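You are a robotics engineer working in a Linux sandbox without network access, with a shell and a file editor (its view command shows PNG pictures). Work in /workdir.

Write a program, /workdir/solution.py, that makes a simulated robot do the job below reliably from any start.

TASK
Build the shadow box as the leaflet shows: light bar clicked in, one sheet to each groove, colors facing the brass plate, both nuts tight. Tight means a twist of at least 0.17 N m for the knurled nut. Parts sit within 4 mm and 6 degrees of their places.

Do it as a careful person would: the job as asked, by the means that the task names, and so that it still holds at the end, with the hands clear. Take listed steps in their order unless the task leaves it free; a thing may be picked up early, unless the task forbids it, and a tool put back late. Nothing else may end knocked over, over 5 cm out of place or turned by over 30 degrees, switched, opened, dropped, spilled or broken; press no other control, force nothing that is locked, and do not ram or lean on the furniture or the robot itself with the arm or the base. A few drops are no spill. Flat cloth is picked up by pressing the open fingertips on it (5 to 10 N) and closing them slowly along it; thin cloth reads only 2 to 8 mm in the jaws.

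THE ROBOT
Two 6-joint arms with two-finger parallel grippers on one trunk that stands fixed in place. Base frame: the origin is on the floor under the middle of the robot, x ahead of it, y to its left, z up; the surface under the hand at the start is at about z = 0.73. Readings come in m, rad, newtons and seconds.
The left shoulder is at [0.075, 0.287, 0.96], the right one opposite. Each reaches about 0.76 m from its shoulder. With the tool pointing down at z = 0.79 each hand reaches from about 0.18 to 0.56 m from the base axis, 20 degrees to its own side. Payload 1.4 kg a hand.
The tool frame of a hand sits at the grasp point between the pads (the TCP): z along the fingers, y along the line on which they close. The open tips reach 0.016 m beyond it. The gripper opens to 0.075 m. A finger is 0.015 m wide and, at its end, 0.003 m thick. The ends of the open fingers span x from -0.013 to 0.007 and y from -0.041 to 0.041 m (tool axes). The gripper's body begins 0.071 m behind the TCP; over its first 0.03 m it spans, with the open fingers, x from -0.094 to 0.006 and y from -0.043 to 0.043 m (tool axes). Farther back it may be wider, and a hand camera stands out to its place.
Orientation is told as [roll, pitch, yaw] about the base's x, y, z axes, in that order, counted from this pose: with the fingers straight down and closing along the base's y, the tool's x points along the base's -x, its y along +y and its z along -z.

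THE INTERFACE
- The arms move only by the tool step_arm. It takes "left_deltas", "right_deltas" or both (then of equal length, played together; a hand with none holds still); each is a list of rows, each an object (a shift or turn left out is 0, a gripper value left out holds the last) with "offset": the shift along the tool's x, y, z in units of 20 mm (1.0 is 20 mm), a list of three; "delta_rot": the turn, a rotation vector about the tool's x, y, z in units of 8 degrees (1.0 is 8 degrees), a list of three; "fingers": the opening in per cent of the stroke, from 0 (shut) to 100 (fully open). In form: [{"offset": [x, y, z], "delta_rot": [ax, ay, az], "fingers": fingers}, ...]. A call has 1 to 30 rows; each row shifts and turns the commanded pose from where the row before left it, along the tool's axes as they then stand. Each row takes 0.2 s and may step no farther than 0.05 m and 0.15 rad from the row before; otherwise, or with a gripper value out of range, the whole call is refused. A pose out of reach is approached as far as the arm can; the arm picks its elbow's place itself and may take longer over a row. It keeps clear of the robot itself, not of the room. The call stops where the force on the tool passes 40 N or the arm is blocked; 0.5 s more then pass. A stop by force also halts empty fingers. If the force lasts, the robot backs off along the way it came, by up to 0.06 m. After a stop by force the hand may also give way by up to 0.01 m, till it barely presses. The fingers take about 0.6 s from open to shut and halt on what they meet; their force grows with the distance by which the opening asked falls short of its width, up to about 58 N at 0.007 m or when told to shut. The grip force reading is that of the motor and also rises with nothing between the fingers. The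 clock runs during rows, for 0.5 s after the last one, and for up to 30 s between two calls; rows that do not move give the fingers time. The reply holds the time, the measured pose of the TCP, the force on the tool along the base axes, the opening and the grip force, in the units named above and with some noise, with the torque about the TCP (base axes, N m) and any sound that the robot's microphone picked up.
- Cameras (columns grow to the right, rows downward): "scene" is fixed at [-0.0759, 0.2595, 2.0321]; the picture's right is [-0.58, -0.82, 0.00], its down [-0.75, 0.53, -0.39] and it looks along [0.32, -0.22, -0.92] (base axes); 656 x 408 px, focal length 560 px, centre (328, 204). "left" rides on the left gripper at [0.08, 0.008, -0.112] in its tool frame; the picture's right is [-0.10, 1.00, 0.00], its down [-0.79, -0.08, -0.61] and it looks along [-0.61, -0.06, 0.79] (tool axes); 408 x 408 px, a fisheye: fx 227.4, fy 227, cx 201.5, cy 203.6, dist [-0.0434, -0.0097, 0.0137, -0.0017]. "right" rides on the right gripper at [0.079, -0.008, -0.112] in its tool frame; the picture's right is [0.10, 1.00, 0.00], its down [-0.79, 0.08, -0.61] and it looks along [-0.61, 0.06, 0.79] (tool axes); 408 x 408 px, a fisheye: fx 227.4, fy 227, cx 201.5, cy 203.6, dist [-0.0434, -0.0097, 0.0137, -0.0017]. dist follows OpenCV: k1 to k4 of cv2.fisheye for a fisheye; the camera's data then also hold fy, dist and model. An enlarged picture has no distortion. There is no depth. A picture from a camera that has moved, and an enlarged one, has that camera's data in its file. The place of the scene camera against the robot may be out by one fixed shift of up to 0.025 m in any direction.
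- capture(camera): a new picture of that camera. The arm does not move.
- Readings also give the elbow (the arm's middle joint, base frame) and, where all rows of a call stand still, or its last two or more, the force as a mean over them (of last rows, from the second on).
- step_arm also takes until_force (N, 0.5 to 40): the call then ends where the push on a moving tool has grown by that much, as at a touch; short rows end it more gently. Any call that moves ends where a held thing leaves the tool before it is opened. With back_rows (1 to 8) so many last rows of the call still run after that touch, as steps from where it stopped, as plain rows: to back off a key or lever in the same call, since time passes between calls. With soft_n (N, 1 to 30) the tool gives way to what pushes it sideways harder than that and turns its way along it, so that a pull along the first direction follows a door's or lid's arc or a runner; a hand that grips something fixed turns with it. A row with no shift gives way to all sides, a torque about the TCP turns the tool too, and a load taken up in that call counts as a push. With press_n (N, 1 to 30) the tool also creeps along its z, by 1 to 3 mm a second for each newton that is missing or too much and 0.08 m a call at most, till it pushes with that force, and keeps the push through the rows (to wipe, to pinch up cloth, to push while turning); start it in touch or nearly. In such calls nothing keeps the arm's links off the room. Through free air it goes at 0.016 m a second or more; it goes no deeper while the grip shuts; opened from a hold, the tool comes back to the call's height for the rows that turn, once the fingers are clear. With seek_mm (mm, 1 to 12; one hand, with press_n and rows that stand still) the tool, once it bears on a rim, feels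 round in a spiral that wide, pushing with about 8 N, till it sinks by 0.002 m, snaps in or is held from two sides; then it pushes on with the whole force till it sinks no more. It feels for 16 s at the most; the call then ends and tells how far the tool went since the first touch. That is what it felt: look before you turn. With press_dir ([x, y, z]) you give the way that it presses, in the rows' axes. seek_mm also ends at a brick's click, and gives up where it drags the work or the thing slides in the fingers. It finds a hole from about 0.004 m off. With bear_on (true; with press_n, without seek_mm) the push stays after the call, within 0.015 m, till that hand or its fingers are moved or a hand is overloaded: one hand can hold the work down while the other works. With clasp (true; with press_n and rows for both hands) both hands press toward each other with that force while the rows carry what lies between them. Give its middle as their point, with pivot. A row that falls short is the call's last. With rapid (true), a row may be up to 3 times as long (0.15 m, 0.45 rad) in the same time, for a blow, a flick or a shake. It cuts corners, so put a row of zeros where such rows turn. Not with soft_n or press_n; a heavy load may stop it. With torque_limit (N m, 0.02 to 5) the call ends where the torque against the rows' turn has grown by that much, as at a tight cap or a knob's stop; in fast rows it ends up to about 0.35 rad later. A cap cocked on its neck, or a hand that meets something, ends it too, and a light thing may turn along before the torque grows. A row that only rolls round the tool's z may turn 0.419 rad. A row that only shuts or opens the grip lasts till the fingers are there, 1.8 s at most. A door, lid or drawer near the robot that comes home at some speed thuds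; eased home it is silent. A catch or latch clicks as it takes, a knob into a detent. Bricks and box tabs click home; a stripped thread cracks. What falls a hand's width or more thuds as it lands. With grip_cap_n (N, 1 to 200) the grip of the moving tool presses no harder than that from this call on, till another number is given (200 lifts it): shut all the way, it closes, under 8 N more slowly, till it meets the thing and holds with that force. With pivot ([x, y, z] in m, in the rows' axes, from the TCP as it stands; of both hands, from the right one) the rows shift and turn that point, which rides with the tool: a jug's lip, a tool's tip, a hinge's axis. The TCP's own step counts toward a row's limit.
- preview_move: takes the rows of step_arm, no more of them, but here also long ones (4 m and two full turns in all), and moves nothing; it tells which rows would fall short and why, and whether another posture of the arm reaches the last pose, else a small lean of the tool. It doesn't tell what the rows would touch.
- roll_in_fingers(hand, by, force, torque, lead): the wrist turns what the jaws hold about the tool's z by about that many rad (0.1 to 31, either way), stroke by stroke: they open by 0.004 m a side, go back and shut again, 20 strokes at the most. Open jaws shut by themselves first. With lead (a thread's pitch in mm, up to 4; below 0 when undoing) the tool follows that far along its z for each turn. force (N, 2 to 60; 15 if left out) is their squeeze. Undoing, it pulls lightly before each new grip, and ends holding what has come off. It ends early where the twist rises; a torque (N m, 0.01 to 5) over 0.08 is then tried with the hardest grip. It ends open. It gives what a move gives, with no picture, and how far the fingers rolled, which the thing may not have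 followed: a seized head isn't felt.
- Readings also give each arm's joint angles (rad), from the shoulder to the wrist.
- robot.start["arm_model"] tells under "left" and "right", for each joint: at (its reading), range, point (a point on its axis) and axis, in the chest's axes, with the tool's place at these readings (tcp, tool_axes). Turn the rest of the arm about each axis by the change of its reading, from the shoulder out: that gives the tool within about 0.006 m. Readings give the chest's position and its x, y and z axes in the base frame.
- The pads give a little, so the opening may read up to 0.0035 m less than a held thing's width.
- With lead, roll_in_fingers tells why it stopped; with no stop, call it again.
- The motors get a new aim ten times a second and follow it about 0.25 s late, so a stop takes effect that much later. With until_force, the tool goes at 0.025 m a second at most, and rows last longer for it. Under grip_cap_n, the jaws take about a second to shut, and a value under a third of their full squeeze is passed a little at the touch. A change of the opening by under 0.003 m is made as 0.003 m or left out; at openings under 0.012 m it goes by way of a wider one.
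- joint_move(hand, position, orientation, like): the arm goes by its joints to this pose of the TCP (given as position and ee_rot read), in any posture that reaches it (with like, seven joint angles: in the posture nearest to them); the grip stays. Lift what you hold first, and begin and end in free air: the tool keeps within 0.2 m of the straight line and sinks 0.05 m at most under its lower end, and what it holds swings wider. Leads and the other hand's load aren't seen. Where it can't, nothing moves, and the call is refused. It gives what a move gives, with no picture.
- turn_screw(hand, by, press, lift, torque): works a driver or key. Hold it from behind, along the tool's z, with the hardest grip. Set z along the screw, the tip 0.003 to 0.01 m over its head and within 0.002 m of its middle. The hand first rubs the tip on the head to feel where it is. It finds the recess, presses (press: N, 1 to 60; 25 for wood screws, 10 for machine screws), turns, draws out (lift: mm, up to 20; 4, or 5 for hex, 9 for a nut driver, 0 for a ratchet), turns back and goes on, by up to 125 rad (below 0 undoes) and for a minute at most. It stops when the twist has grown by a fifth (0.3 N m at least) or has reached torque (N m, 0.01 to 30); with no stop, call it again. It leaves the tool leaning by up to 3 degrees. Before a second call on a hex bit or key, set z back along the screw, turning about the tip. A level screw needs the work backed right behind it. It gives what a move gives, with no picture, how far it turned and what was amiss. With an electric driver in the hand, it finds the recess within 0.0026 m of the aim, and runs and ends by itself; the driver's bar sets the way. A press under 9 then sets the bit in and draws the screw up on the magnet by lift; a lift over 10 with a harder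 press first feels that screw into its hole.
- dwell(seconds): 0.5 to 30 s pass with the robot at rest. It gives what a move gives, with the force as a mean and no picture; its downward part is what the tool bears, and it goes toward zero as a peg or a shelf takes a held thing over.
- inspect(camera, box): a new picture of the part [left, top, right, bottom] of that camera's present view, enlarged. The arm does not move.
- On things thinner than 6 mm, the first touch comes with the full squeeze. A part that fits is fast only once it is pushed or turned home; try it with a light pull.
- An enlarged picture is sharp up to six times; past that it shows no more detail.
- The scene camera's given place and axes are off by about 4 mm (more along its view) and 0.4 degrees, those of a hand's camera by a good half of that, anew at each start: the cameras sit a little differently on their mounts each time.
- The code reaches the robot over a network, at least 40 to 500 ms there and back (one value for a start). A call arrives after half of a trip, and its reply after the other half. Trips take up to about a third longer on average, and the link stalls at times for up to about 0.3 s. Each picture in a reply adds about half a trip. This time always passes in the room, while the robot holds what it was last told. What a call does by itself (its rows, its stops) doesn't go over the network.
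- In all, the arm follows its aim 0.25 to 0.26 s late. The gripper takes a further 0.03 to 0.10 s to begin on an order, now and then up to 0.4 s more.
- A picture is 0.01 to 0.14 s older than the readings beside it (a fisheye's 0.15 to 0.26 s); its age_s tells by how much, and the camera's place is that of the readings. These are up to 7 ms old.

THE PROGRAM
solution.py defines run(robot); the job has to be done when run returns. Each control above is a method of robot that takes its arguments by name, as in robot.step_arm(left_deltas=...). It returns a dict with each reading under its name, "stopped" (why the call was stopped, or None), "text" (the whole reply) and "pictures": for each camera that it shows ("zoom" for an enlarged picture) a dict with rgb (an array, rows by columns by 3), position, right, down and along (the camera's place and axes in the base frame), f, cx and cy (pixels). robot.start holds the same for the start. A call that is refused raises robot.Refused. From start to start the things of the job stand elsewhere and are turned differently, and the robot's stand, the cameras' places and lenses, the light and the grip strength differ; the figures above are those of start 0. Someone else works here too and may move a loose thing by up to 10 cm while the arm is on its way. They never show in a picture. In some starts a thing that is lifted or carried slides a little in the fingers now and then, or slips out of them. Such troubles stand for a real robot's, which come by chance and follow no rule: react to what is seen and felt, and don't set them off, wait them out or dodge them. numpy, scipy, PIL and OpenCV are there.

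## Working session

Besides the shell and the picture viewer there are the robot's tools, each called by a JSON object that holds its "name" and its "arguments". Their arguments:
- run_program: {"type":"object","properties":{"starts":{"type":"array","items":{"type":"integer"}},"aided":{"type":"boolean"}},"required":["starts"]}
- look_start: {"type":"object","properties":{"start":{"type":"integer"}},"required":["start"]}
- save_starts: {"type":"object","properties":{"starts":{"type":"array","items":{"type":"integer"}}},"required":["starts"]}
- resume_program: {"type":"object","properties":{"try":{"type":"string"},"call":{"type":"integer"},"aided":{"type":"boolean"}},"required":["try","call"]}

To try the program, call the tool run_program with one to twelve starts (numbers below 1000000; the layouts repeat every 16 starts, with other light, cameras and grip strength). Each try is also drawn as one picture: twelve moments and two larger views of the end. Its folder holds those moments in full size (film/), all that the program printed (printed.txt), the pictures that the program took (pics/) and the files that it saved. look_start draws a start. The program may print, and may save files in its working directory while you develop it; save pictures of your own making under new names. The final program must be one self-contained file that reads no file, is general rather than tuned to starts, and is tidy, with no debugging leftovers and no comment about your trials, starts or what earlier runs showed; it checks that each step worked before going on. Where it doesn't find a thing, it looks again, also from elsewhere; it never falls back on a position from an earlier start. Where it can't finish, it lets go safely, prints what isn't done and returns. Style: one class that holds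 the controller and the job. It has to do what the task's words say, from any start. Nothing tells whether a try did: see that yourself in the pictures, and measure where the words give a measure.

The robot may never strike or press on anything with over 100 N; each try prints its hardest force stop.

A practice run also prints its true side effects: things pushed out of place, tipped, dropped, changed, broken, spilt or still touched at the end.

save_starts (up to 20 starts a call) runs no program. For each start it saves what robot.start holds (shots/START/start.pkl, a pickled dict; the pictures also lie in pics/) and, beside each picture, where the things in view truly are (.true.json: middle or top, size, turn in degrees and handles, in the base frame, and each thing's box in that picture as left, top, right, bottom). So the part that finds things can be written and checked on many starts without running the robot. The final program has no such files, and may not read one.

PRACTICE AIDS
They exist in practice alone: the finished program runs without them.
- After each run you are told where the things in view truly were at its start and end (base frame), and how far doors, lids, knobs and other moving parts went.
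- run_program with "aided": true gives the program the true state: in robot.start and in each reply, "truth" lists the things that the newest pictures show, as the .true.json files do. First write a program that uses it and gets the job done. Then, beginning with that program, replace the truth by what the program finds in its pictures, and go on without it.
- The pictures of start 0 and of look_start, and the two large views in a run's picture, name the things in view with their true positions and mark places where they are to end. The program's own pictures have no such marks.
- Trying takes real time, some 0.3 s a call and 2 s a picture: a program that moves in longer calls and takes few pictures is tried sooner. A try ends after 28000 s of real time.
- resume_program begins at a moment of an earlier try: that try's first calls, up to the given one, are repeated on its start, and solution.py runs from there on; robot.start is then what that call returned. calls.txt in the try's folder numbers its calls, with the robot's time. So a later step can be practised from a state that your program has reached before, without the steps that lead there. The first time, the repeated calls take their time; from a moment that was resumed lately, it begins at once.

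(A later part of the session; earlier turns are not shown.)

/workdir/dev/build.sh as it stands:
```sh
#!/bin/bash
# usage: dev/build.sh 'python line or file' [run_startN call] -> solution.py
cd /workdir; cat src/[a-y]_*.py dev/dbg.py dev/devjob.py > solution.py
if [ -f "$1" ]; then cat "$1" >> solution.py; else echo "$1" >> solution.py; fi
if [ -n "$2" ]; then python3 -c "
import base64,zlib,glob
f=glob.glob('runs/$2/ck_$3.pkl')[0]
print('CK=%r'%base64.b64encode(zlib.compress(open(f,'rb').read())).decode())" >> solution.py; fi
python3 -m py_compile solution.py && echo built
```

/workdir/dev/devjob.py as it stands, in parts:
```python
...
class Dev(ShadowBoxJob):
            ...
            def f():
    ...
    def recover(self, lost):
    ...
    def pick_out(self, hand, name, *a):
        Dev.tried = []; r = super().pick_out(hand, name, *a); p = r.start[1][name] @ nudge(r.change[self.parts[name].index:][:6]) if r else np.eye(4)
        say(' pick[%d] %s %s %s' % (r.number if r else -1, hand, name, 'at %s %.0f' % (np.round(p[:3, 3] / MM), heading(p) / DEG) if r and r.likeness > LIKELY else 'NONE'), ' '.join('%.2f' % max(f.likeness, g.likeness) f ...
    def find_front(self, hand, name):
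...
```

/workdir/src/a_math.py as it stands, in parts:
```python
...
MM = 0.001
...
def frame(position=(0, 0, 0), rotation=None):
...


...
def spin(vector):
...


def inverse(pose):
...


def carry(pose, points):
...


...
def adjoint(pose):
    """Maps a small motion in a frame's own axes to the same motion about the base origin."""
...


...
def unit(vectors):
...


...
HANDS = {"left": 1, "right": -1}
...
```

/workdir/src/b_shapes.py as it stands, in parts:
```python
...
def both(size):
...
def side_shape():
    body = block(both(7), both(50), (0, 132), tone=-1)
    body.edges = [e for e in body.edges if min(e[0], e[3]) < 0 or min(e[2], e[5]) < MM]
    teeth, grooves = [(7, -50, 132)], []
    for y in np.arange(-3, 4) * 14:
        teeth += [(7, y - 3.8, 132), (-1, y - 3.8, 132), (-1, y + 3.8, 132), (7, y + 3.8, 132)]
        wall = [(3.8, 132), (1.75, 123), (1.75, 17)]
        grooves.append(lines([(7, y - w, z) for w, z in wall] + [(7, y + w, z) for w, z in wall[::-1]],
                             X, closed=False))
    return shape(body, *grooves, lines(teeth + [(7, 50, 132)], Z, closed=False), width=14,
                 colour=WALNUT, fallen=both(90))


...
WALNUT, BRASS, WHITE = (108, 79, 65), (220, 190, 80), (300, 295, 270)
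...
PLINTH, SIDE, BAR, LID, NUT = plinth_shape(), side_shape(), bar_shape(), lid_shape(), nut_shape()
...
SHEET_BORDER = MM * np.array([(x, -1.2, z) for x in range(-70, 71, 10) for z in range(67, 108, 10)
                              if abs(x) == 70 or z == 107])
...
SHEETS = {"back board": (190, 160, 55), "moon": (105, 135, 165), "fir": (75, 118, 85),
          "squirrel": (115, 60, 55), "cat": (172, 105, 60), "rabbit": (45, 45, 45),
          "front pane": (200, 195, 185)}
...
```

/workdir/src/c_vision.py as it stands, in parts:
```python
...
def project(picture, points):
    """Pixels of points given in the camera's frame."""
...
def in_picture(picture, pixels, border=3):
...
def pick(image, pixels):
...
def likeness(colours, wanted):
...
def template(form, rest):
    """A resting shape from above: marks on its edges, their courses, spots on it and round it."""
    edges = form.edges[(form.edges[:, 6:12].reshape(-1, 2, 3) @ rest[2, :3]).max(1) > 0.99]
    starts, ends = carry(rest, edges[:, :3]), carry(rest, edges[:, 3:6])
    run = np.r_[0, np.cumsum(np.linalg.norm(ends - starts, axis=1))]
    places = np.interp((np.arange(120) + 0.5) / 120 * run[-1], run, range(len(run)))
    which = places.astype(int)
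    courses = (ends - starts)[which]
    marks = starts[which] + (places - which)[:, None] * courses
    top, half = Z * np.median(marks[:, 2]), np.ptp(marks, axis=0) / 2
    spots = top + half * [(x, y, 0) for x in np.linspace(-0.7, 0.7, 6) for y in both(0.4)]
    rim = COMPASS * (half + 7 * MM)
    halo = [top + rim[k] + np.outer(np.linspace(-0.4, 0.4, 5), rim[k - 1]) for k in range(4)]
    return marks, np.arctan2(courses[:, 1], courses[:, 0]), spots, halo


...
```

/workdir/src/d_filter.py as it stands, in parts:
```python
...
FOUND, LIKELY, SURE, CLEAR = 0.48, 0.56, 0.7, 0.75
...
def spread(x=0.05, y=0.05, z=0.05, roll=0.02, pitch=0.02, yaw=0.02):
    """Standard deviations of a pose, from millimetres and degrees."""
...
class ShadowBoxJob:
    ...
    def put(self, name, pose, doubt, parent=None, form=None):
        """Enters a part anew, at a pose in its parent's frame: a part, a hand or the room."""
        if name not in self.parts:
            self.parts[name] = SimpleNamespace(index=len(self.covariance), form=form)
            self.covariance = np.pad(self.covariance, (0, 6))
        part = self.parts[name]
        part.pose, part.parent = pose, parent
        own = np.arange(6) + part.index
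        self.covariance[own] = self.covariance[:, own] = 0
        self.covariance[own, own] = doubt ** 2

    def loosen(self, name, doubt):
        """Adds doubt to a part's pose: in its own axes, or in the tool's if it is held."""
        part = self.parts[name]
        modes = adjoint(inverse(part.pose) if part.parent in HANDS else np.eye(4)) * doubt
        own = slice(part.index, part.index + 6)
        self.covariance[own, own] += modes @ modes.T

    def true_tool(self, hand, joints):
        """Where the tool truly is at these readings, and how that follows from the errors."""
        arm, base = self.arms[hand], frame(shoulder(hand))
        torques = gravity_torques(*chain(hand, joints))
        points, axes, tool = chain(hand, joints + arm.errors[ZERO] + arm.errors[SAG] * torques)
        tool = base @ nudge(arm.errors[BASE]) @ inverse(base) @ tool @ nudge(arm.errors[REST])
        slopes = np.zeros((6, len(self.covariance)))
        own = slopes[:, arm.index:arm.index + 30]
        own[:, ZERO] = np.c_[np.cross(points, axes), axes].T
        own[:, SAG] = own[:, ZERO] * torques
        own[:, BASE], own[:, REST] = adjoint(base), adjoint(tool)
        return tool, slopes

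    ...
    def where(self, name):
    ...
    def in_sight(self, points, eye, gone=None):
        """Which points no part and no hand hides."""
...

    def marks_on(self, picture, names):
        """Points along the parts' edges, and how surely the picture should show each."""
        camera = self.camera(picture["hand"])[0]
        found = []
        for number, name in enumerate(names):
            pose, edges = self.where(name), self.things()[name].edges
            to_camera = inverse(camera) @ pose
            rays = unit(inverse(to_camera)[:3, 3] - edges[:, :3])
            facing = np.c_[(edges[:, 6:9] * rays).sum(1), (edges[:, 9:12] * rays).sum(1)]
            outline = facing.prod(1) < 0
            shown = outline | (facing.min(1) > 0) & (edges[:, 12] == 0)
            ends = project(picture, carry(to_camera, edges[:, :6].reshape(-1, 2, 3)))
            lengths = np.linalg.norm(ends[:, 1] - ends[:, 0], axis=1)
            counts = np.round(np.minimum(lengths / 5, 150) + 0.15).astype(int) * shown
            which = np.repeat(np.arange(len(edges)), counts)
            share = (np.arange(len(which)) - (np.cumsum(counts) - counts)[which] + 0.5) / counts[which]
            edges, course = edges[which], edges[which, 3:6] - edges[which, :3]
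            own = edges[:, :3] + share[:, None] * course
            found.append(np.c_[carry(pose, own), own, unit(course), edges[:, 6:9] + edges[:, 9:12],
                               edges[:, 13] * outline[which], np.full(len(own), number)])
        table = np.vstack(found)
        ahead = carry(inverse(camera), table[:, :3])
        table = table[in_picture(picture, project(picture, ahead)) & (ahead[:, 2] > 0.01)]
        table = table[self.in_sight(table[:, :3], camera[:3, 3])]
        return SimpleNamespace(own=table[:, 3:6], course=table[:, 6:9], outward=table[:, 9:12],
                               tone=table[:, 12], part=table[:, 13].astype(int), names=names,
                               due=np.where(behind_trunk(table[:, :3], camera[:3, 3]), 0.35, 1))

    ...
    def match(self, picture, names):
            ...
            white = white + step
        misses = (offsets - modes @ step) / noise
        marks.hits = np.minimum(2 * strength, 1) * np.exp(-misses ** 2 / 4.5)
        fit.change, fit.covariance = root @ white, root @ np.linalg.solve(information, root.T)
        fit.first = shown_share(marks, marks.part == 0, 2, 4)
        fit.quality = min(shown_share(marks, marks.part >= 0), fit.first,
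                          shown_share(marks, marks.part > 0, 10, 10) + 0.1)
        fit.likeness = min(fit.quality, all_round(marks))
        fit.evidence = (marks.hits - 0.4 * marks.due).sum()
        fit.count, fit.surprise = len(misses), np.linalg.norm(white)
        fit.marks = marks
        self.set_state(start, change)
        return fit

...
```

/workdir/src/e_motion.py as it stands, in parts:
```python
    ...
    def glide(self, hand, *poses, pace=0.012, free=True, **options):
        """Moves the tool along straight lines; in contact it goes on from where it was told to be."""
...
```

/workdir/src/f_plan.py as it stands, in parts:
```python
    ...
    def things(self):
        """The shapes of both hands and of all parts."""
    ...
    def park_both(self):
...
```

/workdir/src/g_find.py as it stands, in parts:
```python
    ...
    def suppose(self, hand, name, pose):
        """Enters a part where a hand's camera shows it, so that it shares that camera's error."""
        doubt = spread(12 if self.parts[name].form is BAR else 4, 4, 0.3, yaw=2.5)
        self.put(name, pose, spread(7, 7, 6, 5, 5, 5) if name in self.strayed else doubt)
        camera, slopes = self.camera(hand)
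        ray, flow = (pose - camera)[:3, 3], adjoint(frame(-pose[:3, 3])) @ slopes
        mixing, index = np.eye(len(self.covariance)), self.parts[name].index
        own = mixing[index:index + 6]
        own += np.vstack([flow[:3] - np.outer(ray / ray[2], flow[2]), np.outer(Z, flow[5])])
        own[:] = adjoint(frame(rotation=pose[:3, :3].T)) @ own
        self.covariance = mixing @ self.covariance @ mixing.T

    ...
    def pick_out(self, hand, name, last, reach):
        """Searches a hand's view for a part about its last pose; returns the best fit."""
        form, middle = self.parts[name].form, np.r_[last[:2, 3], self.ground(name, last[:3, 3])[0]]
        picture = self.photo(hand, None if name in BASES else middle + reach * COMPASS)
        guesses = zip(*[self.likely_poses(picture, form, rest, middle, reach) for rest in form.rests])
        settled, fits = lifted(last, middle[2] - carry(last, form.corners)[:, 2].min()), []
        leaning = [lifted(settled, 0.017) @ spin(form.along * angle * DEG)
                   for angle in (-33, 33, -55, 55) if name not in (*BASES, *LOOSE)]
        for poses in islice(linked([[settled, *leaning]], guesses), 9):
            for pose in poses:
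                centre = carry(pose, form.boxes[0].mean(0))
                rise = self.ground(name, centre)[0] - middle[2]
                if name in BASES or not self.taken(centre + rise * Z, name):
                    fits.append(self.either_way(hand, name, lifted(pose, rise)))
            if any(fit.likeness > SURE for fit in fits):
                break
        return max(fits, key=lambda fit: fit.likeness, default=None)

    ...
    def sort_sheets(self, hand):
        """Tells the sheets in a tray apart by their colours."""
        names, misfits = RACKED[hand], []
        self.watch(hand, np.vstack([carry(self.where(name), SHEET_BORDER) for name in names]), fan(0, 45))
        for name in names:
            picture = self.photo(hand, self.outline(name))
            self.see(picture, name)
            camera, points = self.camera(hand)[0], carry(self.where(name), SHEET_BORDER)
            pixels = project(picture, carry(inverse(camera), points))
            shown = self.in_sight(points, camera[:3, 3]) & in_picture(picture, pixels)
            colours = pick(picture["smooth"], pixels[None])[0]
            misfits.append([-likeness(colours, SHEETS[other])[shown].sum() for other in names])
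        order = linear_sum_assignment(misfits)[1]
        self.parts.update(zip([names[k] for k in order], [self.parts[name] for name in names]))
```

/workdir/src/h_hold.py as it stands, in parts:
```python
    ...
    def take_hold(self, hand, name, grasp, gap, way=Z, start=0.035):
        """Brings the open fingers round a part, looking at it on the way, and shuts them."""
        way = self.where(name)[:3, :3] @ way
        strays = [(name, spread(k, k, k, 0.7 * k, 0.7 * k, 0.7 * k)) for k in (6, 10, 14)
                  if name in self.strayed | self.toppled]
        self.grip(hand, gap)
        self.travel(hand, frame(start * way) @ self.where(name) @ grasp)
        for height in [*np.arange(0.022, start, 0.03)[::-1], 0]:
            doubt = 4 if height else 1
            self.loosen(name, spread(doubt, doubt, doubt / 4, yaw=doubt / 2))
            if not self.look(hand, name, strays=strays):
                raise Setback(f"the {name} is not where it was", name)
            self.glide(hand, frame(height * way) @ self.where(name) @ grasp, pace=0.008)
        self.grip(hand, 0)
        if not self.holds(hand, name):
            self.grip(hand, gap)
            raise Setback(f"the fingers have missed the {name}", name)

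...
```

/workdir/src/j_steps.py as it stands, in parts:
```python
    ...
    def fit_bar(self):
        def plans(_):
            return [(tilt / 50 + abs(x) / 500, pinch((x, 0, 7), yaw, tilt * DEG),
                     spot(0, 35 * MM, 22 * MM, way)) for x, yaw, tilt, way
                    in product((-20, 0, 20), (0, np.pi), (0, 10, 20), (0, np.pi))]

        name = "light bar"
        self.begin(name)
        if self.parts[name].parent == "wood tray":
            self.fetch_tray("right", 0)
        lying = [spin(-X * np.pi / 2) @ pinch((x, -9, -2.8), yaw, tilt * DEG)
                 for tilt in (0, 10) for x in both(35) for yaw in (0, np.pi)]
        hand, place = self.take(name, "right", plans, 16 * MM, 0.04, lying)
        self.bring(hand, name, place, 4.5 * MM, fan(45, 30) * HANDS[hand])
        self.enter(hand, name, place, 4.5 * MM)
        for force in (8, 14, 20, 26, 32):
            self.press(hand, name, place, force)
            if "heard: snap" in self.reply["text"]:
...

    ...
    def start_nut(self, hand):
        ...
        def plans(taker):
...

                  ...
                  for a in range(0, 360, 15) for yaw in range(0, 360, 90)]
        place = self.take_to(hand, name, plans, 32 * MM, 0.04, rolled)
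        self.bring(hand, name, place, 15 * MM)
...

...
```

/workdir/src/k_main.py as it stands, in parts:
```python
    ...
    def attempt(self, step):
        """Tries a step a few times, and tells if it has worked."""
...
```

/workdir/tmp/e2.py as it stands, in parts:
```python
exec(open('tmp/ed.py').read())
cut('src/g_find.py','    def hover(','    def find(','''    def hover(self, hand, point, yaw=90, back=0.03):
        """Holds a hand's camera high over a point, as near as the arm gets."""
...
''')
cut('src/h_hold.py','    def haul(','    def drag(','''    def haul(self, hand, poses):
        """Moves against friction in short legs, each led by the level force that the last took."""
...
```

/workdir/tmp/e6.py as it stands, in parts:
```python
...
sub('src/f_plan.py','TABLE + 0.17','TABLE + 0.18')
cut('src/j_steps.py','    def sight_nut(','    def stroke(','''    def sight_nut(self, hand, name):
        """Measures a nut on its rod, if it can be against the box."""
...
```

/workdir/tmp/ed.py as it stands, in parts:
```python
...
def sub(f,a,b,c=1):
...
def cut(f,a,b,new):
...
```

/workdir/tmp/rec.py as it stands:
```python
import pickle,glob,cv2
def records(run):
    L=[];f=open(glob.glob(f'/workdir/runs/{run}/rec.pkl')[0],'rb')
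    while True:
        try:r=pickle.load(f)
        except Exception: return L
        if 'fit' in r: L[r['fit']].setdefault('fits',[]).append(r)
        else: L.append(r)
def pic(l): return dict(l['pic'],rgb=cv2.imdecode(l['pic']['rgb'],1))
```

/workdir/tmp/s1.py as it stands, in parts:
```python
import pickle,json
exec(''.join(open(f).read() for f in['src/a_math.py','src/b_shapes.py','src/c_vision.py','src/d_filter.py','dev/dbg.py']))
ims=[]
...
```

```bash
cd /workdir && ls runs/ | tail -22; ls runs/048*start4 | head -30; grep -n "==\|!!\|pick\|DROP\|front\[" runs/048*start4/log.txt | cut -c1-200 | tail -30; cat tmp/ed.py; sed -n 45,62p src/d_filter.py; tail -12 src/b_shapes.py | head -0; sed -n '/def __init__(self, robot)/,$p' src/b_shapes.py; sed -n 1,22p src/d_filter.py | head -0
```

```text
044_start38
044_start47
044_start48
044_start9
045_start9
046_start23
046_start25
046_start26
046_start28
046_start36
046_start37
046_start38
046_start47
047_start1
047_start2
047_start4
047_start6
048_start1
048_start13
048_start2
048_start4
048_start8
calls.txt
ck_125.pkl
ck_165.pkl
ck_178.pkl
ck_255.pkl
ck_268.pkl
ck_297.pkl
ck_368.pkl
ck_470.pkl
ck_71.pkl
ck_96.pkl
film
film.png
log.txt
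pics
printed.txt
rec.pkl
solution.py
136:!! light bar: the right arm has stopped: out of reach @fit_bar>bring>bring>travel>swing>play>play
139:== before recovery (): checkpoint 125 t=203 cpu=18
145: pick[54] right light bar at [ 421. -209.  740.] 91 0.40 0.20 0.38 0.29 0.92 0.31 ev 89/126
190:== click in the light bar: checkpoint 165 t=271 cpu=24
202:   #177 DROPPED
204:!! right side: the left arm has stopped: out of reach @fit_side>take_to>set_down>bring>bring>travel>swing>play>play
207:== before recovery (): checkpoint 178 t=298 cpu=25
213: pick[72] left right side at [549. 201. 734.] -88 0.05 0.06 0.04 0.06 0.08 0.23 0.09 0.84 0.40 ev 88/-48
319:== set in the right side: checkpoint 255 t=437 cpu=35
331:   #267 DROPPED
333:!! left side: the left arm has stopped: out of reach @fit_side>bring>bring>travel>swing>play>play
338:== before recovery (): checkpoint 268 t=464 cpu=38
344: pick[100] left left side at [461. 222. 746.] -93 0.16 0.22 0.21 0.24 0.26 0.22 0.26 0.71 ev 61/61
349: front[101] left side -147.0 28/0.50 16/0.50
366:!! left side: the fingers have missed the left side @fit_side>take_to>take>set_right>take_up>take_hold
368:== before recovery ('left side',): checkpoint 297 t=519 cpu=46
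375: pick[112] left left side NONE 0.38 0.36 0.14 0.22 0.16 0.15 0.28 0.55 0.28 0.13 0.39 0.16 0.16 0.54 0.32 0.09 0.39 0.17 0.26 0.39 0.22 0.17 0.37 0.46 0.31 0.40 0.13 0.06 ev 34/2
378: pick[134] left left side at [324. 227. 735.] 101 0.68 0.39 0.29 0.22 0.35 0.21 0.31 0.30 0.26 0.20 0.20 0.43 0.23 0.15 0.42 0.14 0.26 0.25 0.18 0.41 0.26 0.17 0.68 0.12 0.12 0.44 ev -inf/31
383: front[160] left side -155.0 57/0.48 7/0.33
385:!! left side: the fingers do not get round the left side @fit_side>take_to>take>set_right>take_up
387:== before recovery ('left side',): checkpoint 368 t=596 cpu=66
392: pick[162] left left side NONE 0.49 0.28 0.24 0.21 0.25 0.14 0.18 0.31 0.24 0.17 0.33 0.43 0.20 0.34 0.50 0.09 0.42 0.43 0.20 0.30 0.09 0.20 0.47 0.38 0.18 0.40 0.31 0.33 0.47 ev 19/15
395: pick[205] left left side NONE 0.35 0.33 0.25 0.30 0.27 0.28 0.23 0.39 0.29 0.21 0.26 0.12 0.26 0.49 0.09 0.24 0.35 0.27 0.14 0.38 0.41 0.34 0.31 0.17 0.40 0.11 0.22 0.10 ev 44/48
398: pick[239] left left side at [506. 432. 739.] 170 0.49 0.05 0.21 0.12 0.09 0.19 0.19 0.56 0.25 0.17 0.45 0.37 0.39 0.41 0.08 0.31 0.15 0.00 0.65 0.24 0.16 0.44 0.37 0.30 0.38 0.21 0.10 0.47 ev 40/
403: front[249] left side -64.0 27/0.30 41/0.26
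405:!! left side: the fingers do not get round the left side @fit_side>take_to>take>set_right>take_up
407:== before recovery ('left side',): checkpoint 470 t=690 cpu=92
412: pick[266] left left side at [627. 431. 737.] 174 0.41 0.49 0.27 0.26 0.19 0.58 0.29 0.44 0.25 0.24 0.40 0.32 0.00 0.27 0.38 0.60 0.12 0.48 0.52 0.21 0.10 0.43 0.29 0.25 0.14 0.38 0.24 0.45 ev 46/
417: front[279] left side 37.0 -45/0.11 -43/0.13
422:!! left side: the left side is not where it was @fit_side>take_to>take>set_right>take_up>take_hold
import os;os.chdir('/workdir')
def sub(f,a,b,c=1):
    s=open(f).read(); assert a in s,(f,a); open(f,'w').write(s.replace(a,b,c))
def cut(f,a,b,new):
    s=open(f).read();i=s.index(a);k=s.index(b,i) if b else len(s);open(f,'w').write(s[:i]+new+s[k:])
        self.arms = {hand: SimpleNamespace(index=30 * k, errors=np.zeros(30), joints=None)
                     for k, hand in enumerate(HANDS)}
        self.covariance = np.diag(np.tile(ARM_SPREAD, 2) ** 2)
        self.note(robot.start)
        self.lenses = {hand: robot.start["pictures"][hand] for hand in HANDS}
        for hand, arm in self.arms.items():
            arm.mount = inverse(arm.read) @ self.given_camera(self.lenses[hand])
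            self.stand(arm)
            arm.lag, arm.trust = np.r_[np.ones(6), np.zeros(9)], np.diag(LAG_SPREAD ** 2)
        self.list_parts()

    # ------------------------------------------------------------ the model of the scene

    def list_parts(self):
        """Enters all parts, with the place where the search for each is to begin."""
        self.put("plinth", spot(0.38, 0, TABLE), spread(), form=PLINTH)
        for hand, form, racks in (("left", PAPER_TRAY, PAPER_RACKS), ("right", WOOD_TRAY, WOOD_RACKS)):
            self.put(TRAYS[hand], spot(0.39, 0.3 * HANDS[hand], TABLE, -np.pi / 2), spread(), form=form)
```

```bash
cd /workdir && grep -n "==\|!!\|pick\|DROP\|front\[" runs/048*start2/log.txt | cut -c1-200 | tail -30; cat tmp/s.sh
```

```text
76:== turn the plinth: checkpoint 98 t=162 cpu=14
88:!! light bar: the fingers have missed the light bar @fit_bar>take>take_hold
90:== before recovery ('light bar',): checkpoint 107 t=181 cpu=16
97: pick[50] right wood tray at [ 357. -350.  730.] -87 0.80 ev 224/16
100: pick[54] right light bar at [ 406. -350.  751.] -86 0.20 0.58 0.59 0.34 0.45 0.35 0.00 0.00 ev 102/39
105: front[60] light bar 93.0 55/0.46 76/0.60
113:!! light bar: something holds the right arm back @fit_bar>take>set_right>take_up>take_hold>glide>play>play
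115:== before recovery (): checkpoint 138 t=238 cpu=21
124: front[63] light bar 93.0 79/0.63 54/0.45
136:   #158 DROPPED
138:!! light bar: the right arm has stopped: out of reach @fit_bar>take>set_right>pass_on>meet>travel>swing>play>play
141:== before recovery (): checkpoint 159 t=291 cpu=27
147: pick[69] right light bar at [ 401. -349.  751.] -90 0.36 0.25 0.72 ev 106/84
152: front[70] light bar 89.0 38/0.39 73/0.61
162:!! light bar: the fingers have missed the light bar @fit_bar>take>set_right>take_up>take_hold
164:== before recovery ('light bar',): checkpoint 182 t=338 cpu=31
170: pick[74] right light bar at [ 383. -351.  750.] 91 0.75 ev 110/99
175: front[75] light bar 89.0 76/0.60 41/0.40
186:!! light bar: the fingers have missed the light bar @fit_bar>take>set_right>take_up>take_hold
200:   #218 DROPPED
202:!! right side: the left arm has stopped: out of reach @fit_side>take_to>take>rise>glide>play>play
204:== before recovery (): checkpoint 219 t=422 cpu=36
210: pick[81] left right side at [431. 151. 735.] -89 0.66 0.13 0.27 0.13 0.24 0.27 0.18 0.31 0.23 0.27 0.29 0.23 0.16 0.20 0.15 0.15 0.32 0.20 0.30 0.19 0.30 0.14 0.08 0.28 0.08 0.28 0.23 0.16 0.28 e
284:== set in the right side: checkpoint 301 t=558 cpu=50
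296:   #313 DROPPED
298:!! left side: the left arm has stopped: out of reach @fit_side>bring>bring>travel>swing>play>play
302:== before recovery (): checkpoint 314 t=588 cpu=53
308: pick[126] left left side at [327. 148. 747.] -89 0.13 0.58 0.24 0.18 0.25 0.18 0.18 0.30 0.19 0.27 0.49 0.16 0.40 0.27 0.18 0.51 0.23 0.16 0.20 0.50 0.38 0.10 0.37 0.38 0.03 0.38 ev 82/-175
313: front[151] left side -89.0 19/0.40 -194/0.06
368:== set in the left side: checkpoint 382 t=709 cpu=70
#!/bin/bash
# s.sh RUN [pattern]: summary of a batch
for d in $(ls -dv /workdir/runs/$1_start*); do echo "--${d##*start}: $(grep '^==' $d/log.txt | grep -v recovery | tail -1 | cut -c4-) $(tail -1 $d/log.txt | cut -c1-12)"; grep -E "${2:-^!!|FAIL|NONE|step_arm: [^h]|thud|\?\?}" $d/log.txt | sed 's/  */ /g; s/; the commanded pose is now the measured one//; s/\[ /[/g' | cut -c1-${W:-130} | uniq | head -${N:-8}; done
```

```bash
cd /workdir && cat > tmp/e1.py <<'EOF'
exec(open('/workdir/tmp/ed.py').read())
# level doubts
sub('src/d_filter.py','''        self.covariance[own] = self.covariance[:, own] = 0
        self.covariance[own, own] = doubt ** 2
''','''        self.covariance[own] = self.covariance[:, own] = 0
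        self.loosen(name, doubt)
''')
cut('src/d_filter.py','    def loosen(self','    def true_tool','''    def loosen(self, name, doubt):
        """Adds doubt to a part's pose: in its own axes set level, or in the tool's if it is held."""
        part, up = self.parts[name], self.where(name)[2, :3]
        level = spin(unit(np.cross(Z, up)) * np.arccos(up[2].clip(-1, 1)))
        modes = adjoint(inverse(part.pose) if part.parent in HANDS else level) * doubt
        own = slice(part.index, part.index + 6)
        self.covariance[own, own] += modes @ modes.T

''')
sub('src/d_filter.py','''    def marks_on(self''','''    def colours_at(self, picture, name, spots):
        """The colours of those spots on a part that a picture shows."""
        camera, points = self.camera(picture["hand"])[0], carry(self.where(name), spots)
        pixels = project(picture, carry(inverse(camera), points))
        shown = self.in_sight(points, camera[:3, 3]) & in_picture(picture, pixels)
        return pick(picture["smooth"], pixels[None])[0, shown]

    def marks_on(self''')
sub('src/d_filter.py','''        fit.evidence = (marks.hits''','''        form = self.things()[names[0]]
        if names[0] in self.strayed and form.colour:
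            alike = likeness(self.colours_at(picture, names[0], form.skin), form.colour)
            fit.colour = alike.sum() / (len(alike) + 1)
            fit.likeness = min(fit.likeness, 0.4 + fit.colour)
        fit.evidence = (marks.hits''')
cut('src/g_find.py','''            camera, points = self.camera(hand)[0], carry(self.where(name), SHEET_BORDER)''','''        order = linear''','''            colours = self.colours_at(picture, name, SHEET_BORDER)
            misfits.append([-likeness(colours, SHEETS[other]).sum() for other in names])
''')
cut('src/g_find.py','''        doubt = spread(12 if''','''        camera, slopes = self.camera(hand)
        ray''','''        doubt = spread(7, 7, 6, 5, 5, 5) if name in self.strayed else spread(4, 4, 0.3, yaw=2.5)
        self.put(name, pose, spread(12, 4, 0.3, yaw=2.5) if self.parts[name].form is BAR else doubt)
''')
sub('src/c_vision.py','''    edges = form.edges[(form.edges[:, 6:12].reshape(-1, 2, 3) @ rest[2, :3]).max(1) > 0.99]
''','''    upward = (form.edges[:, 6:12].reshape(-1, 2, 3) @ rest[2, :3]).max(1)
    edges = form.edges[upward > upward.max() - 0.01]
''')
sub('src/b_shapes.py','colour=WALNUT, fallen=both(90))','colour=WALNUT, fallen=both(30) + both(90))')
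sub('src/j_steps.py','plans, 16 * MM, 0.04, lying','plans, 22 * MM, 0.04, lying')
sub('src/j_steps.py','plans, 32 * MM, 0.04, rolled','plans, 35 * MM, 0.04, rolled')
sub('src/h_hold.py','''        for height in [*np.arange(0.022, start, 0.03)[::-1], 0]:
            doubt = 4 if height else 1
''','''        heights = [start, *np.arange(0.022, start, 0.03)[::-1], 0]
        for leg in zip(heights, heights[1:]):
            doubt = 4 if leg[1] else 1
''')
sub('src/h_hold.py','''            self.glide(hand, frame(height * way) @ self.where(name) @ grasp, pace=0.008)
''','''            self.glide(hand, *[frame(height * way) @ self.where(name) @ grasp for height in leg],
                       pace=0.008)
''')
sub('dev/devjob.py',"""' '.join('%.2f' % max(f.likeness, g.likeness) for f, g in zip(self.tried[::2], self.tried[1::2]))""","""' '.join('%.2f%s' % (max(f.likeness, g.likeness), 'c%.2f' % f.colour if hasattr(f, 'colour') else '') for f, g in zip(self.tried[::2], self.tried[1::2]))""")
EOF
python3 tmp/e1.py && cat > dev/e23.py <<'EOF'
def body(j):
    steps = dict(j.steps())
    j.recover(())
    print(j.attempt(steps['set in the left side']))
    j.park_both(); j.robot.capture(camera='scene')
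EOF
dev/build.sh dev/e23.py 048_start4 268; sed -n 1,60p tmp/dry.py | head -70
```

```text
built
import sys;sys.path.insert(0,'tmp')
from feas import *
import traceback
class Dry(ShadowBoxJob):
    target='moon'
    def play(self,hand,path,free=True,**k):
        a=self.arms[hand];room=min(map(joint_room,path[1:] or path)) if isinstance(path,list) else min(map(joint_room,path))
        if room<.02: self.out.append('!room %s %s %.0f j%d'%(self.stage,hand,room/DEG,1+np.argmin(np.min([np.minimum(q-JOINT_LOW,JOINT_HIGH-q) for q in path],0))))
        self.rows+=len(path);self.calls+=1
        a.joints=a.wish=np.clip(path[-1],JOINT_LOW,JOINT_HIGH);self.reply=dict(text='heard: snap')
    def grip(self,hand,gap,**k):
        self.calls+=1
        self.arms[hand].gap=gap if gap else self.parts[self.target].form.width-.001
        return self.arms[hand].gap
    def press(self,hand,name,*a): super().press(hand,name,*a);return .006*('nut' in name)
    def either_way(self,*a): pass
    def adopt(self,*a): pass
    def sight_nut(self,*a): pass
    def holds(self,*a): return True
    def take_hold(self,hand,name,grasp,gap,*a,**k):
        self.target=name;super().take_hold(hand,name,grasp,gap,*a,**k)
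        c=self.gauge(hand,gap,ignore=[name])(self.arms[hand].joints)
        if c<.001 and name!='left nut':self.out.append('!tight %s %.1f'%(name,c/MM))
        if V and 'tray' in name: self.out.append('%s at %s'%(name,np.round(grasp[:2,3]/MM)))
    def let_go(self,hand,name,place,gap,*a):
        c=self.gauge(hand,gap,laden=False)(self.arms[hand].joints)
        if c<.000 and name!='left nut':self.out.append('!tight release %s %.1f'%(name,c/MM))
        super().let_go(hand,name,place,gap,*a)
    def stroke(self,hand,name,yaws,*a):
        self.target=name;super().stroke(hand,name,yaws,*a);self.parts[name].pose=lifted(self.parts[name].pose,-.005)
        if (yaws[0]-yaws[-1])/DEG<130:self.out.append('sweep %.0f'%((yaws[0]-yaws[-1])/DEG))
        return 0,a[0]
    def look(self,*a,**k): self.pics+=1;return True
    def survey(self): [self.hover(h,self.where('plinth')[:3,3]) for h in HANDS];self.park_both();self.find_front(self.nearer_hand('plinth'),'plinth')
    def sort_sheets(self,hand): self.watch(hand, np.vstack([carry(self.where(name), SHEET_BORDER) for name in RACKED[hand]]), fan(0,45))
    def watch(self,hand,points,yaw):
        t=time.time();r=super().watch(hand,points,yaw);p=self.where(hand);e=self.camera(hand)[0][:3,3]
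        d=points.mean(0)-e
        if V or not r:self.out.append('%s'%self.stage[:4]+(' %.0f/%.0f/%.0f/%.1f'%(np.arctan2(d[1],d[0])/DEG,np.arcsin(-unit(d)[2])/DEG,100*np.linalg.norm(d),self.in_sight(points,e,hand).mean()) if r else ' none'))
        return r
V='-v' in sys.argv
def make(s):
    j=world(s%16);j.__class__=Dry;j.out=[];j.rows=j.calls=j.pics=0;j.stage=''
    j.toppled={n for n in j.parts if j.where(n)[2,2]<.9}
    if s>=16:
        r=np.random.default_rng(s)
        for a in j.arms.values():a.errors[:18]=r.normal(size=18)*ARM_SPREAD[:18]*.8
    return j
if __name__=='__main__':
  for s in [int(a) for a in sys.argv[1:] if a[0]!='-']:
    j=make(s);t=time.time()
    for title,f in j.steps():
        j.stage=title.split(' the ')[-1]
        try:f()
        except Setback as e:
            j.out.append('FAIL %s: %s @%s'%(j.stage,e,[l.name for l in traceback.extract_tb(e.__traceback__)][1:-1]));break
    print('%d: rows %d %.0fs'%(s,j.rows,time.time()-t),*dict.fromkeys(j.out),sep=' | ',flush=True)
```

{"name": "resume_program", "arguments": {"try": "048_start4", "call": 268, "aided": true}}

```text
start 4: the program ran to its end; ended at 666 s after 106 calls; force stops 0; side effects: none; picture: runs/049_start4/film.png
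truly, at the start (base frame, m): shadow box plinth middle [0.405, 0.001, 0.813], turned 42.0 degrees; grooved side middle [0.385, 0.195, 0.801], turned -90.0 degrees; grooved side middle [0.535, 0.195, 0.801], turned -90.0 degrees; rabbit paper-cut middle [0.462, 0.328, 0.791], turned -90.0 degrees; cat paper-cut middle [0.586, 0.328, 0.791], turned -90.0 degrees; squirrel paper-cut middle [0.338, 0.328, 0.791], turned -90.0 degrees; fir paper-cut middle [0.524, 0.328, 0.791], turned -90.0 degrees; moon paper-cut middle [0.399, 0.328, 0.791], turned -90.0 degrees; front pane middle [0.536, -0.3, 0.791], turned -90.0 degrees; back board middle [0.586, -0.3, 0.791], turned -90.0 degrees; shadow box lid middle [0.377, -0.3, 0.753], turned -90.0 degrees; light bar middle [0.484, -0.3, 0.744], turned -90.0 degrees; knurled nut middle [0.499, -0.186, 0.742], turned -105.0 degrees; knurled nut middle [0.484, -0.401, 0.742], turned 90.0 degrees; paper-cut tray middle [0.46, 0.29, 0.742], turned -90.0 degrees; woodwork tray middle [0.46, -0.3, 0.742], turned -90.0 degrees
truly, at the end (base frame, m): shadow box plinth middle [0.33, -0.001, 0.813], turned -91.0 degrees; grooved side middle [0.331, 0.077, 0.805], turned -91.0 degrees; grooved side middle [0.329, -0.079, 0.805], turned 89.0 degrees; rabbit paper-cut middle [0.463, 0.339, 0.791], turned -91.0 degrees; cat paper-cut middle [0.588, 0.338, 0.791], turned -91.0 degrees; squirrel paper-cut middle [0.339, 0.352, 0.791], turned -91.0 degrees; fir paper-cut middle [0.525, 0.338, 0.791], turned -91.0 degrees; moon paper-cut middle [0.399, 0.352, 0.791], turned -91.0 degrees; front pane middle [0.465, -0.299, 0.791], turned -89.0 degrees; back board middle [0.515, -0.298, 0.791], turned -89.0 degrees; shadow box lid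 middle [0.304, -0.3, 0.753], turned -89.0 degrees; light bar middle [0.365, -0.002, 0.762], turned -91.0 degrees; knurled nut middle [0.425, -0.185, 0.742], turned -105.0 degrees; knurled nut middle [0.412, -0.4, 0.742], turned 91.0 degrees; woodwork tray middle [0.387, -0.299, 0.742], turned -89.0 degrees; paper-cut tray middle [0.46, 0.301, 0.742], turned -91.0 degrees
Setback: the fingers have missed the left side.
True
```

```bash
cd /workdir && ls runs | tail -1; cut -c1-330 runs/049*/log.txt | grep -v "^ move\|off " | head -50; python3 tmp/dry.py 0 1 2 3 4 5 6 7 8 9 10 11 12 13 14 15 2>&1 | cut -c1-200
```

```text
049_start4
   truth#268 grooved side [329 -79 805  89   0]
   truth#268 knurled nut [ 412 -400  742   91    0]
== before recovery (): checkpoint 268 t=0 cpu=1
 grip left 0.0 -> 0.0 (36 N)
 pick[10] left left side at [460. 221. 743.] -91 0.28c0.25 0.22c0.36 0.19c0.37 0.25c0.42 0.27c0.24 0.28c0.28 0.33c0.68 0.11c0.52 0.26c0.74 0.71c0.50 ev 61/61
 grip left 75.0 -> 74.8 (0 N)
 watch left True -59
 front[11] left side -93.0 41/0.49 35/0.49
 grip right 30.0 -> 30.4 (0 N)
 see[12] right q0.50/0.61/0.56/0.40/0.00 n213 s4.1 left side [17.4  7.6  0.7] [ 0.13 -0.07 -0.69] 
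 see[13] right q0.52/0.54/0.53/0.53/0.41 n145 s0.8 left side [0.2 0.2 0. ] [-0.09  0.05 -0.02] 
   truth#297 grooved side [389 239 804 -91  32]
   truth#297 rabbit paper-cut [463 339 791 -91   3]
   truth#297 cat paper-cut [588 338 791 -91   3]
   truth#297 squirrel paper-cut [339 352 791 -91   3]
   truth#297 fir paper-cut [525 338 791 -91   3]
   truth#297 moon paper-cut [399 351 791 -91   0]
   truth#297 paper-cut tray [460 301 742 -91   0]
 grip right 0.0 -> 0.0 (36 N)
 grip right 30.0 -> 29.9 (0 N)
!! left side: the fingers have missed the left side @fit_side>take_to>take>set_right>take_up>take_hold
   ?? model off: rabbit [-141.    3.    0.] paper tray [-20.   5.   0.] fir [107.   5.   0.] front pane [-76.  -3.   0.] light bar [-23.  -3.   0.] plinth [-23.  -2.   0.] right nut [-26.   3.   0.] lid [-26.   3.  -0.] cat [45.  3.  0.] back board [24. -1.  0.] left side [-66.  22.   6.] right side [-24.  -2.   1.] moon [43. 19
== before recovery ('left side',): checkpoint 299 t=528 cpu=17
 grip left 0.0 -> 0.0 (36 N)
 pick[41] left left side at [409. 209. 747.] -90 0.52c0.44 0.29c0.39 0.19c0.40 0.10c0.39 0.17c0.36 0.16c0.41 0.23c0.39 0.31c0.53 0.23c0.69 0.43c0.40 0.13c0.26 0.24c0.54 0.27c0.62 0.19c0.38 0.39c0.76 0.17c0.34 0.25c0.57 0.15c0.25 0.11c0.37 0.40c0.64 0.11c0.27 0.13c0.39 0.36c0.38 0.25c0.55 0.37c0.38 0.16c0.44 0.86c0.59 0.33c0.32 0
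 grip left 75.0 -> 74.8 (0 N)
 watch left True 90
 front[45] left side -91.0 405/0.75 -61/0.08
 grip left 30.0 -> 30.2 (0 N)
 see[46] left q0.82 n201 s1.1 left side [-1.5 -3.   0.7] [-0.21 -0.03  0.3 ] 
 see[47] left q0.76 n204 s1.0 left side [ 0.6 -0.3  0.1] [ 0.04 -0.14  0.19] 
 grip left 0.0 -> 13.6 (53 N)
   truth#351 grooved side [392 240 901 -91  32]
   truth#352 grooved side [335  77 857 -91   0]
 grip right 75.0 -> 74.5 (0 N)
 watch right True 75
 see[48] right q0.88 n1261 s2.3 left side [-4.6  0.9  1.6] [ 0.22  0.89 -0.12]; plinth [-2.1 -0.5  1.5] [0.12 0.37 0.43] 0.90/865 0.85/243 0.85/153
      rel [-0.8  3.8 52.2] [ 0.21  0.19 -0.37]
 see[49] left q0.73/0.75 n459 s0.9 left side [-0.2 -0.5  0.3] [-0.13  0.09  0.03]; plinth [-0.2 -0.7  0.3] [-0.14  0.09 -0.07] 0.75/235 0.86/216 0.89/8
      rel [-1.   3.8 52. ] [ 0.22  0.19 -0.27]
   truth#357 grooved side [329  77 831 -90   1]
 see[50] right q0.84 n1231 s0.8 left side [-0.1  0.4 -0.1] [ 0.12 -0.11 -0.03]; plinth [0.  0.2 0. ] [ 0.02  0.01 -0.03] 0.87/878 0.74/189 0.83/164
      rel [-0.9 -2.4 26.1] [-0.15 -0.07 -0.06]
 see[51] left q0.71/0.71 n459 s0.9 left side [ 0.3 -0.4  0.2] [-0.12 -0.11  0.06]; plinth [ 0.4 -0.5  0.4] [-0.09 -0.05  0.01] 0.72/234 0.89/225 0.00/0
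      rel [-0.9 -2.4 26. ] [-0.18 -0.12 -0.01]
   truth#361 grooved side [330  77 816 -91   0]
   truth#362 grooved side [331  77 810 -91   0]
 see[52] right q0.83 n1210 s2.6 left side [ 2.  -1.5 -0.1] [-0.25 -0.43 -0.15]; plinth [ 0.4  0.  -0. ] [ 0.   -0.03  0.03] 0.89/783 0.66/242 0.80/185
      rel [-0.9  0.1 -0. ] [ 0.05 -0.11 -0.29]
 see[53] left q0.71/0.72 n482 s1.5 left side [-0.4  0.6  0.2] [0.13 0.14 0.22]; plinth [-0.7  0.8 -0.1] [ 0.1  -0.01  0.06] 0.73/226 0.87/256 0.00/0
Still running in the background as job /tmp/bash_jobs.1000/5cb7a9c8d5f0 (pid 3925).
```

```bash
cd /workdir && cat tmp/w.py | head -40; python3 tmp/w.py 4 0.9 049_4=0,9,10,11,12,13,41,45
```

```text
import sys,cv2,numpy as np;sys.path.insert(0,'/workdir/tmp')
from rec import *
# w.py ncols scale run:sel,sel ... [raw] : pictures with the best fit's marks
n=int(sys.argv[1]);S=int(408*float(sys.argv[2]));ims=[]
for a in sys.argv[3:]:
  if a=='raw': continue
  run,ws=a.split('=');L=records(run.replace('_','_start'));sel=[]
  for w in ws.split(','):
    if w[0].isdigit() or w[0]=='-':
        a=w.split(':');sel+=[i%len(L) for i in range(int(a[0]),int(a[-1])+1)]
    else: sel+=[i for i,l in enumerate(L) if l['tag']==w]
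  for i in sel:
    im=pic(L[i])['rgb'][...,::-1];k=S/max(im.shape[:2])
    im=cv2.resize((255*(im/255.)**.8).astype(np.uint8),None,fx=k,fy=k,interpolation=cv2.INTER_CUBIC)
    for f in sorted(L[i].get('fits',[]),key=lambda f:f['q'])[-1:] if 'raw' not in sys.argv else []:
        if f['px'] is not None:
            for p,h in zip(f['px'],f['hits']): cv2.circle(im,(int(p[0]*k*16-8),int(p[1]*k*16-8)),12,(0,255,0) if h>.4 else (0,0,255),-1,cv2.LINE_AA,4)
    im=np.pad(im,((0,S-im.shape[0]),(0,S-im.shape[1]),(0,0)));cv2.putText(im,f"{run[4:]}:{i} {L[i]['cam'][0]} {L[i]['tag']}",(4,16),0,.5,(255,0,255),1);ims.append(im)
ims+=[ims[0]*0]*(-len(ims)%n)
cv2.imwrite('/workdir/tmp/m.png',np.vstack([np.hstack(ims[i:i+n]) for i in range(0,len(ims),n)]))
```

View /workdir/tmp/m.png

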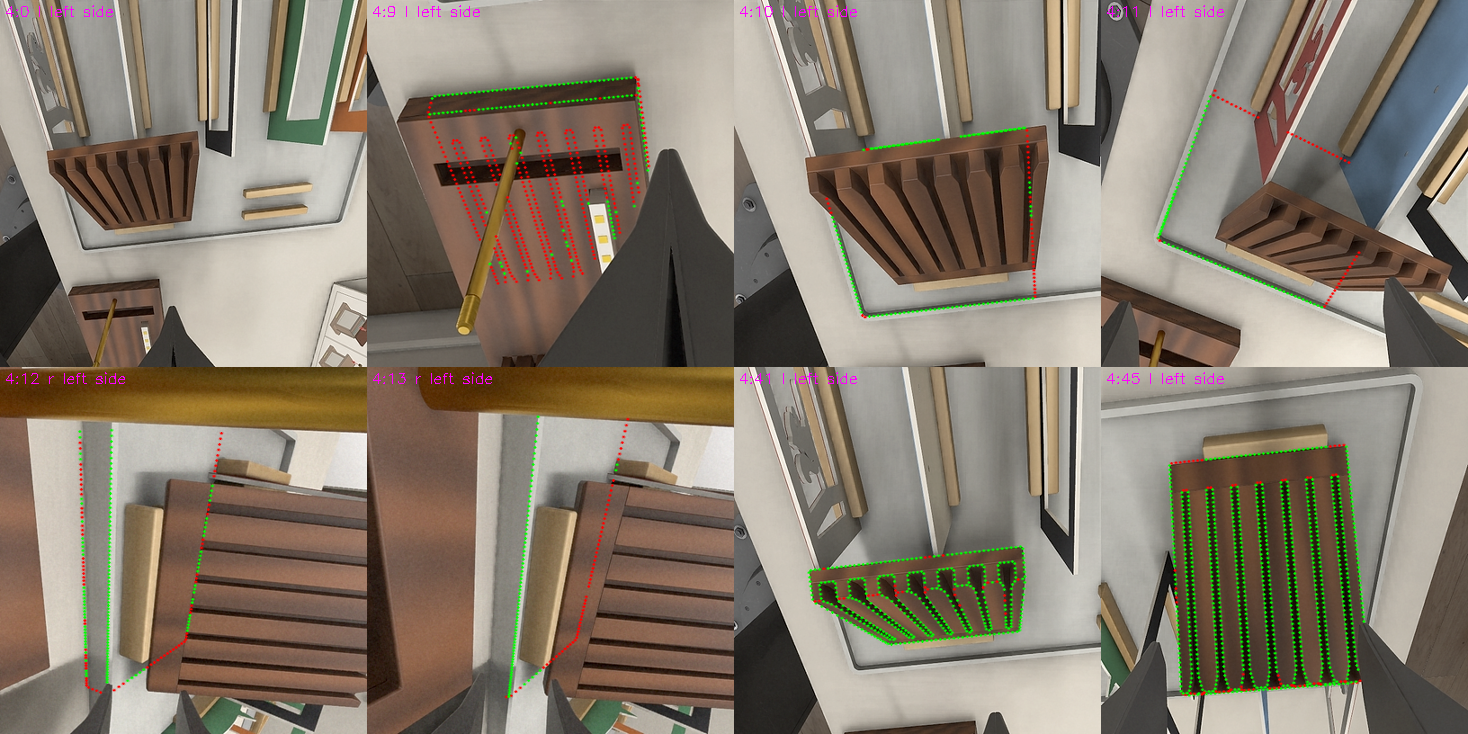

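```bash
cd /workdir && cat /tmp/bash_jobs.1000/5cb7a9c8d5f0/stdout | tail -18 | cut -c1-200; ps aux | grep dry.py | head -3; uptime
```

```text
   truth#351 grooved side [392 240 901 -91  32]
   truth#352 grooved side [335  77 857 -91   0]
 grip right 75.0 -> 74.5 (0 N)
 watch right True 75
 see[48] right q0.88 n1261 s2.3 left side [-4.6  0.9  1.6] [ 0.22  0.89 -0.12]; plinth [-2.1 -0.5  1.5] [0.12 0.37 0.43] 0.90/865 0.85/243 0.85/153
      rel [-0.8  3.8 52.2] [ 0.21  0.19 -0.37]
 see[49] left q0.73/0.75 n459 s0.9 left side [-0.2 -0.5  0.3] [-0.13  0.09  0.03]; plinth [-0.2 -0.7  0.3] [-0.14  0.09 -0.07] 0.75/235 0.86/216 0.89/8
      rel [-1.   3.8 52. ] [ 0.22  0.19 -0.27]
   truth#357 grooved side [329  77 831 -90   1]
 see[50] right q0.84 n1231 s0.8 left side [-0.1  0.4 -0.1] [ 0.12 -0.11 -0.03]; plinth [0.  0.2 0. ] [ 0.02  0.01 -0.03] 0.87/878 0.74/189 0.83/164
      rel [-0.9 -2.4 26.1] [-0.15 -0.07 -0.06]
 see[51] left q0.71/0.71 n459 s0.9 left side [ 0.3 -0.4  0.2] [-0.12 -0.11  0.06]; plinth [ 0.4 -0.5  0.4] [-0.09 -0.05  0.01] 0.72/234 0.89/225 0.00/0
      rel [-0.9 -2.4 26. ] [-0.18 -0.12 -0.01]
   truth#361 grooved side [330  77 816 -91   0]
   truth#362 grooved side [331  77 810 -91   0]
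 see[52] right q0.83 n1210 s2.6 left side [ 2.  -1.5 -0.1] [-0.25 -0.43 -0.15]; plinth [ 0.4  0.  -0. ] [ 0.   -0.03  0.03] 0.89/783 0.66/242 0.80/185
      rel [-0.9  0.1 -0. ] [ 0.05 -0.11 -0.29]
 see[53] left q0.71/0.72 n482 s1.5 left side [-0.4  0.6  0.2] [0.13 0.14 0.22]; plinth [-0.7  0.8 -0.1] [ 0.1  -0.01  0.06] 0.73/226 0.87/256 0.00/0
agent     3979  0.0  0.0   4320  2616 ?        S    20:57   0:00 grep dry.py
 20:57:57 up  3:30,  0 users,  load average: 1.00, 0.92, 0.65
```

```bash
cd /workdir && cat > tmp/e1.py <<'EOF'
exec(open('/workdir/tmp/ed.py').read())
sub('src/g_find.py','''            if any(fit.likeness > SURE for fit in fits):''','''            if any(fit.likeness > SURE + 0.1 * (name in self.strayed) for fit in fits):''')
EOF
python3 tmp/e1.py; cat > dev/e24.py <<'EOF'
def body(j):
    steps = dict(j.steps())
    j.recover(('light bar',))
    print(j.attempt(steps['click in the light bar']))
    j.park_both(); j.robot.capture(camera='scene')
EOF
dev/build.sh dev/e24.py 048_start2 107
```

```text
built
```

{"name": "resume_program", "arguments": {"try": "048_start2", "call": 107, "aided": true}}

```text
start 2: the program ran to its end; ended at 574 s after 365 calls; force stops 0; side effects: none; picture: runs/050_start2/film.png
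truly, at the start (base frame, m): shadow box plinth middle [0.332, -0.071, 0.813], turned -37.0 degrees; grooved side middle [0.285, 0.145, 0.801], turned -90.0 degrees; grooved side middle [0.435, 0.145, 0.801], turned -90.0 degrees; rabbit paper-cut middle [0.362, 0.278, 0.791], turned -90.0 degrees; cat paper-cut middle [0.486, 0.278, 0.791], turned -90.0 degrees; squirrel paper-cut middle [0.238, 0.278, 0.791], turned -90.0 degrees; fir paper-cut middle [0.424, 0.278, 0.791], turned -90.0 degrees; moon paper-cut middle [0.299, 0.278, 0.791], turned -90.0 degrees; front pane middle [0.431, -0.354, 0.791], turned -89.0 degrees; back board middle [0.481, -0.353, 0.791], turned -89.0 degrees; shadow box lid middle [0.272, -0.356, 0.753], turned -89.0 degrees; light bar middle [0.379, -0.355, 0.744], turned -89.0 degrees; knurled nut middle [0.44, -0.239, 0.742], turned 106.0 degrees; knurled nut middle [0.373, -0.256, 0.742], turned -40.0 degrees; woodwork tray middle [0.355, -0.355, 0.742], turned -89.0 degrees; paper-cut tray middle [0.36, 0.24, 0.742], turned -90.0 degrees
truly, at the end (base frame, m): shadow box plinth middle [0.289, -0.037, 0.813], turned -92.0 degrees; grooved side middle [0.285, 0.145, 0.801], turned -90.0 degrees; grooved side middle [0.435, 0.145, 0.801], turned -90.0 degrees; rabbit paper-cut middle [0.362, 0.278, 0.791], turned -90.0 degrees; cat paper-cut middle [0.486, 0.278, 0.791], turned -90.0 degrees; squirrel paper-cut middle [0.238, 0.278, 0.791], turned -90.0 degrees; fir paper-cut middle [0.424, 0.278, 0.791], turned -90.0 degrees; moon paper-cut middle [0.299, 0.278, 0.791], turned -90.0 degrees; front pane middle [0.431, -0.354, 0.791], turned -89.0 degrees; back board middle [0.481, -0.353, 0.791], turned -89.0 degrees; shadow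 box lid middle [0.272, -0.356, 0.753], turned -89.0 degrees; light bar middle [0.395, -0.355, 0.739], turned -88.0 degrees; knurled nut middle [0.44, -0.239, 0.742], turned 106.0 degrees; knurled nut middle [0.373, -0.256, 0.742], turned -40.0 degrees; woodwork tray middle [0.355, -0.355, 0.742], turned -89.0 degrees; paper-cut tray middle [0.36, 0.24, 0.742], turned -90.0 degrees
Setback: the light bar is not to be found.
Setback: the light bar is not to be found.
Setback: the light bar is not to be found.
Setback: the light bar is not to be found.
Setback: the light bar is not to be found.
False
```

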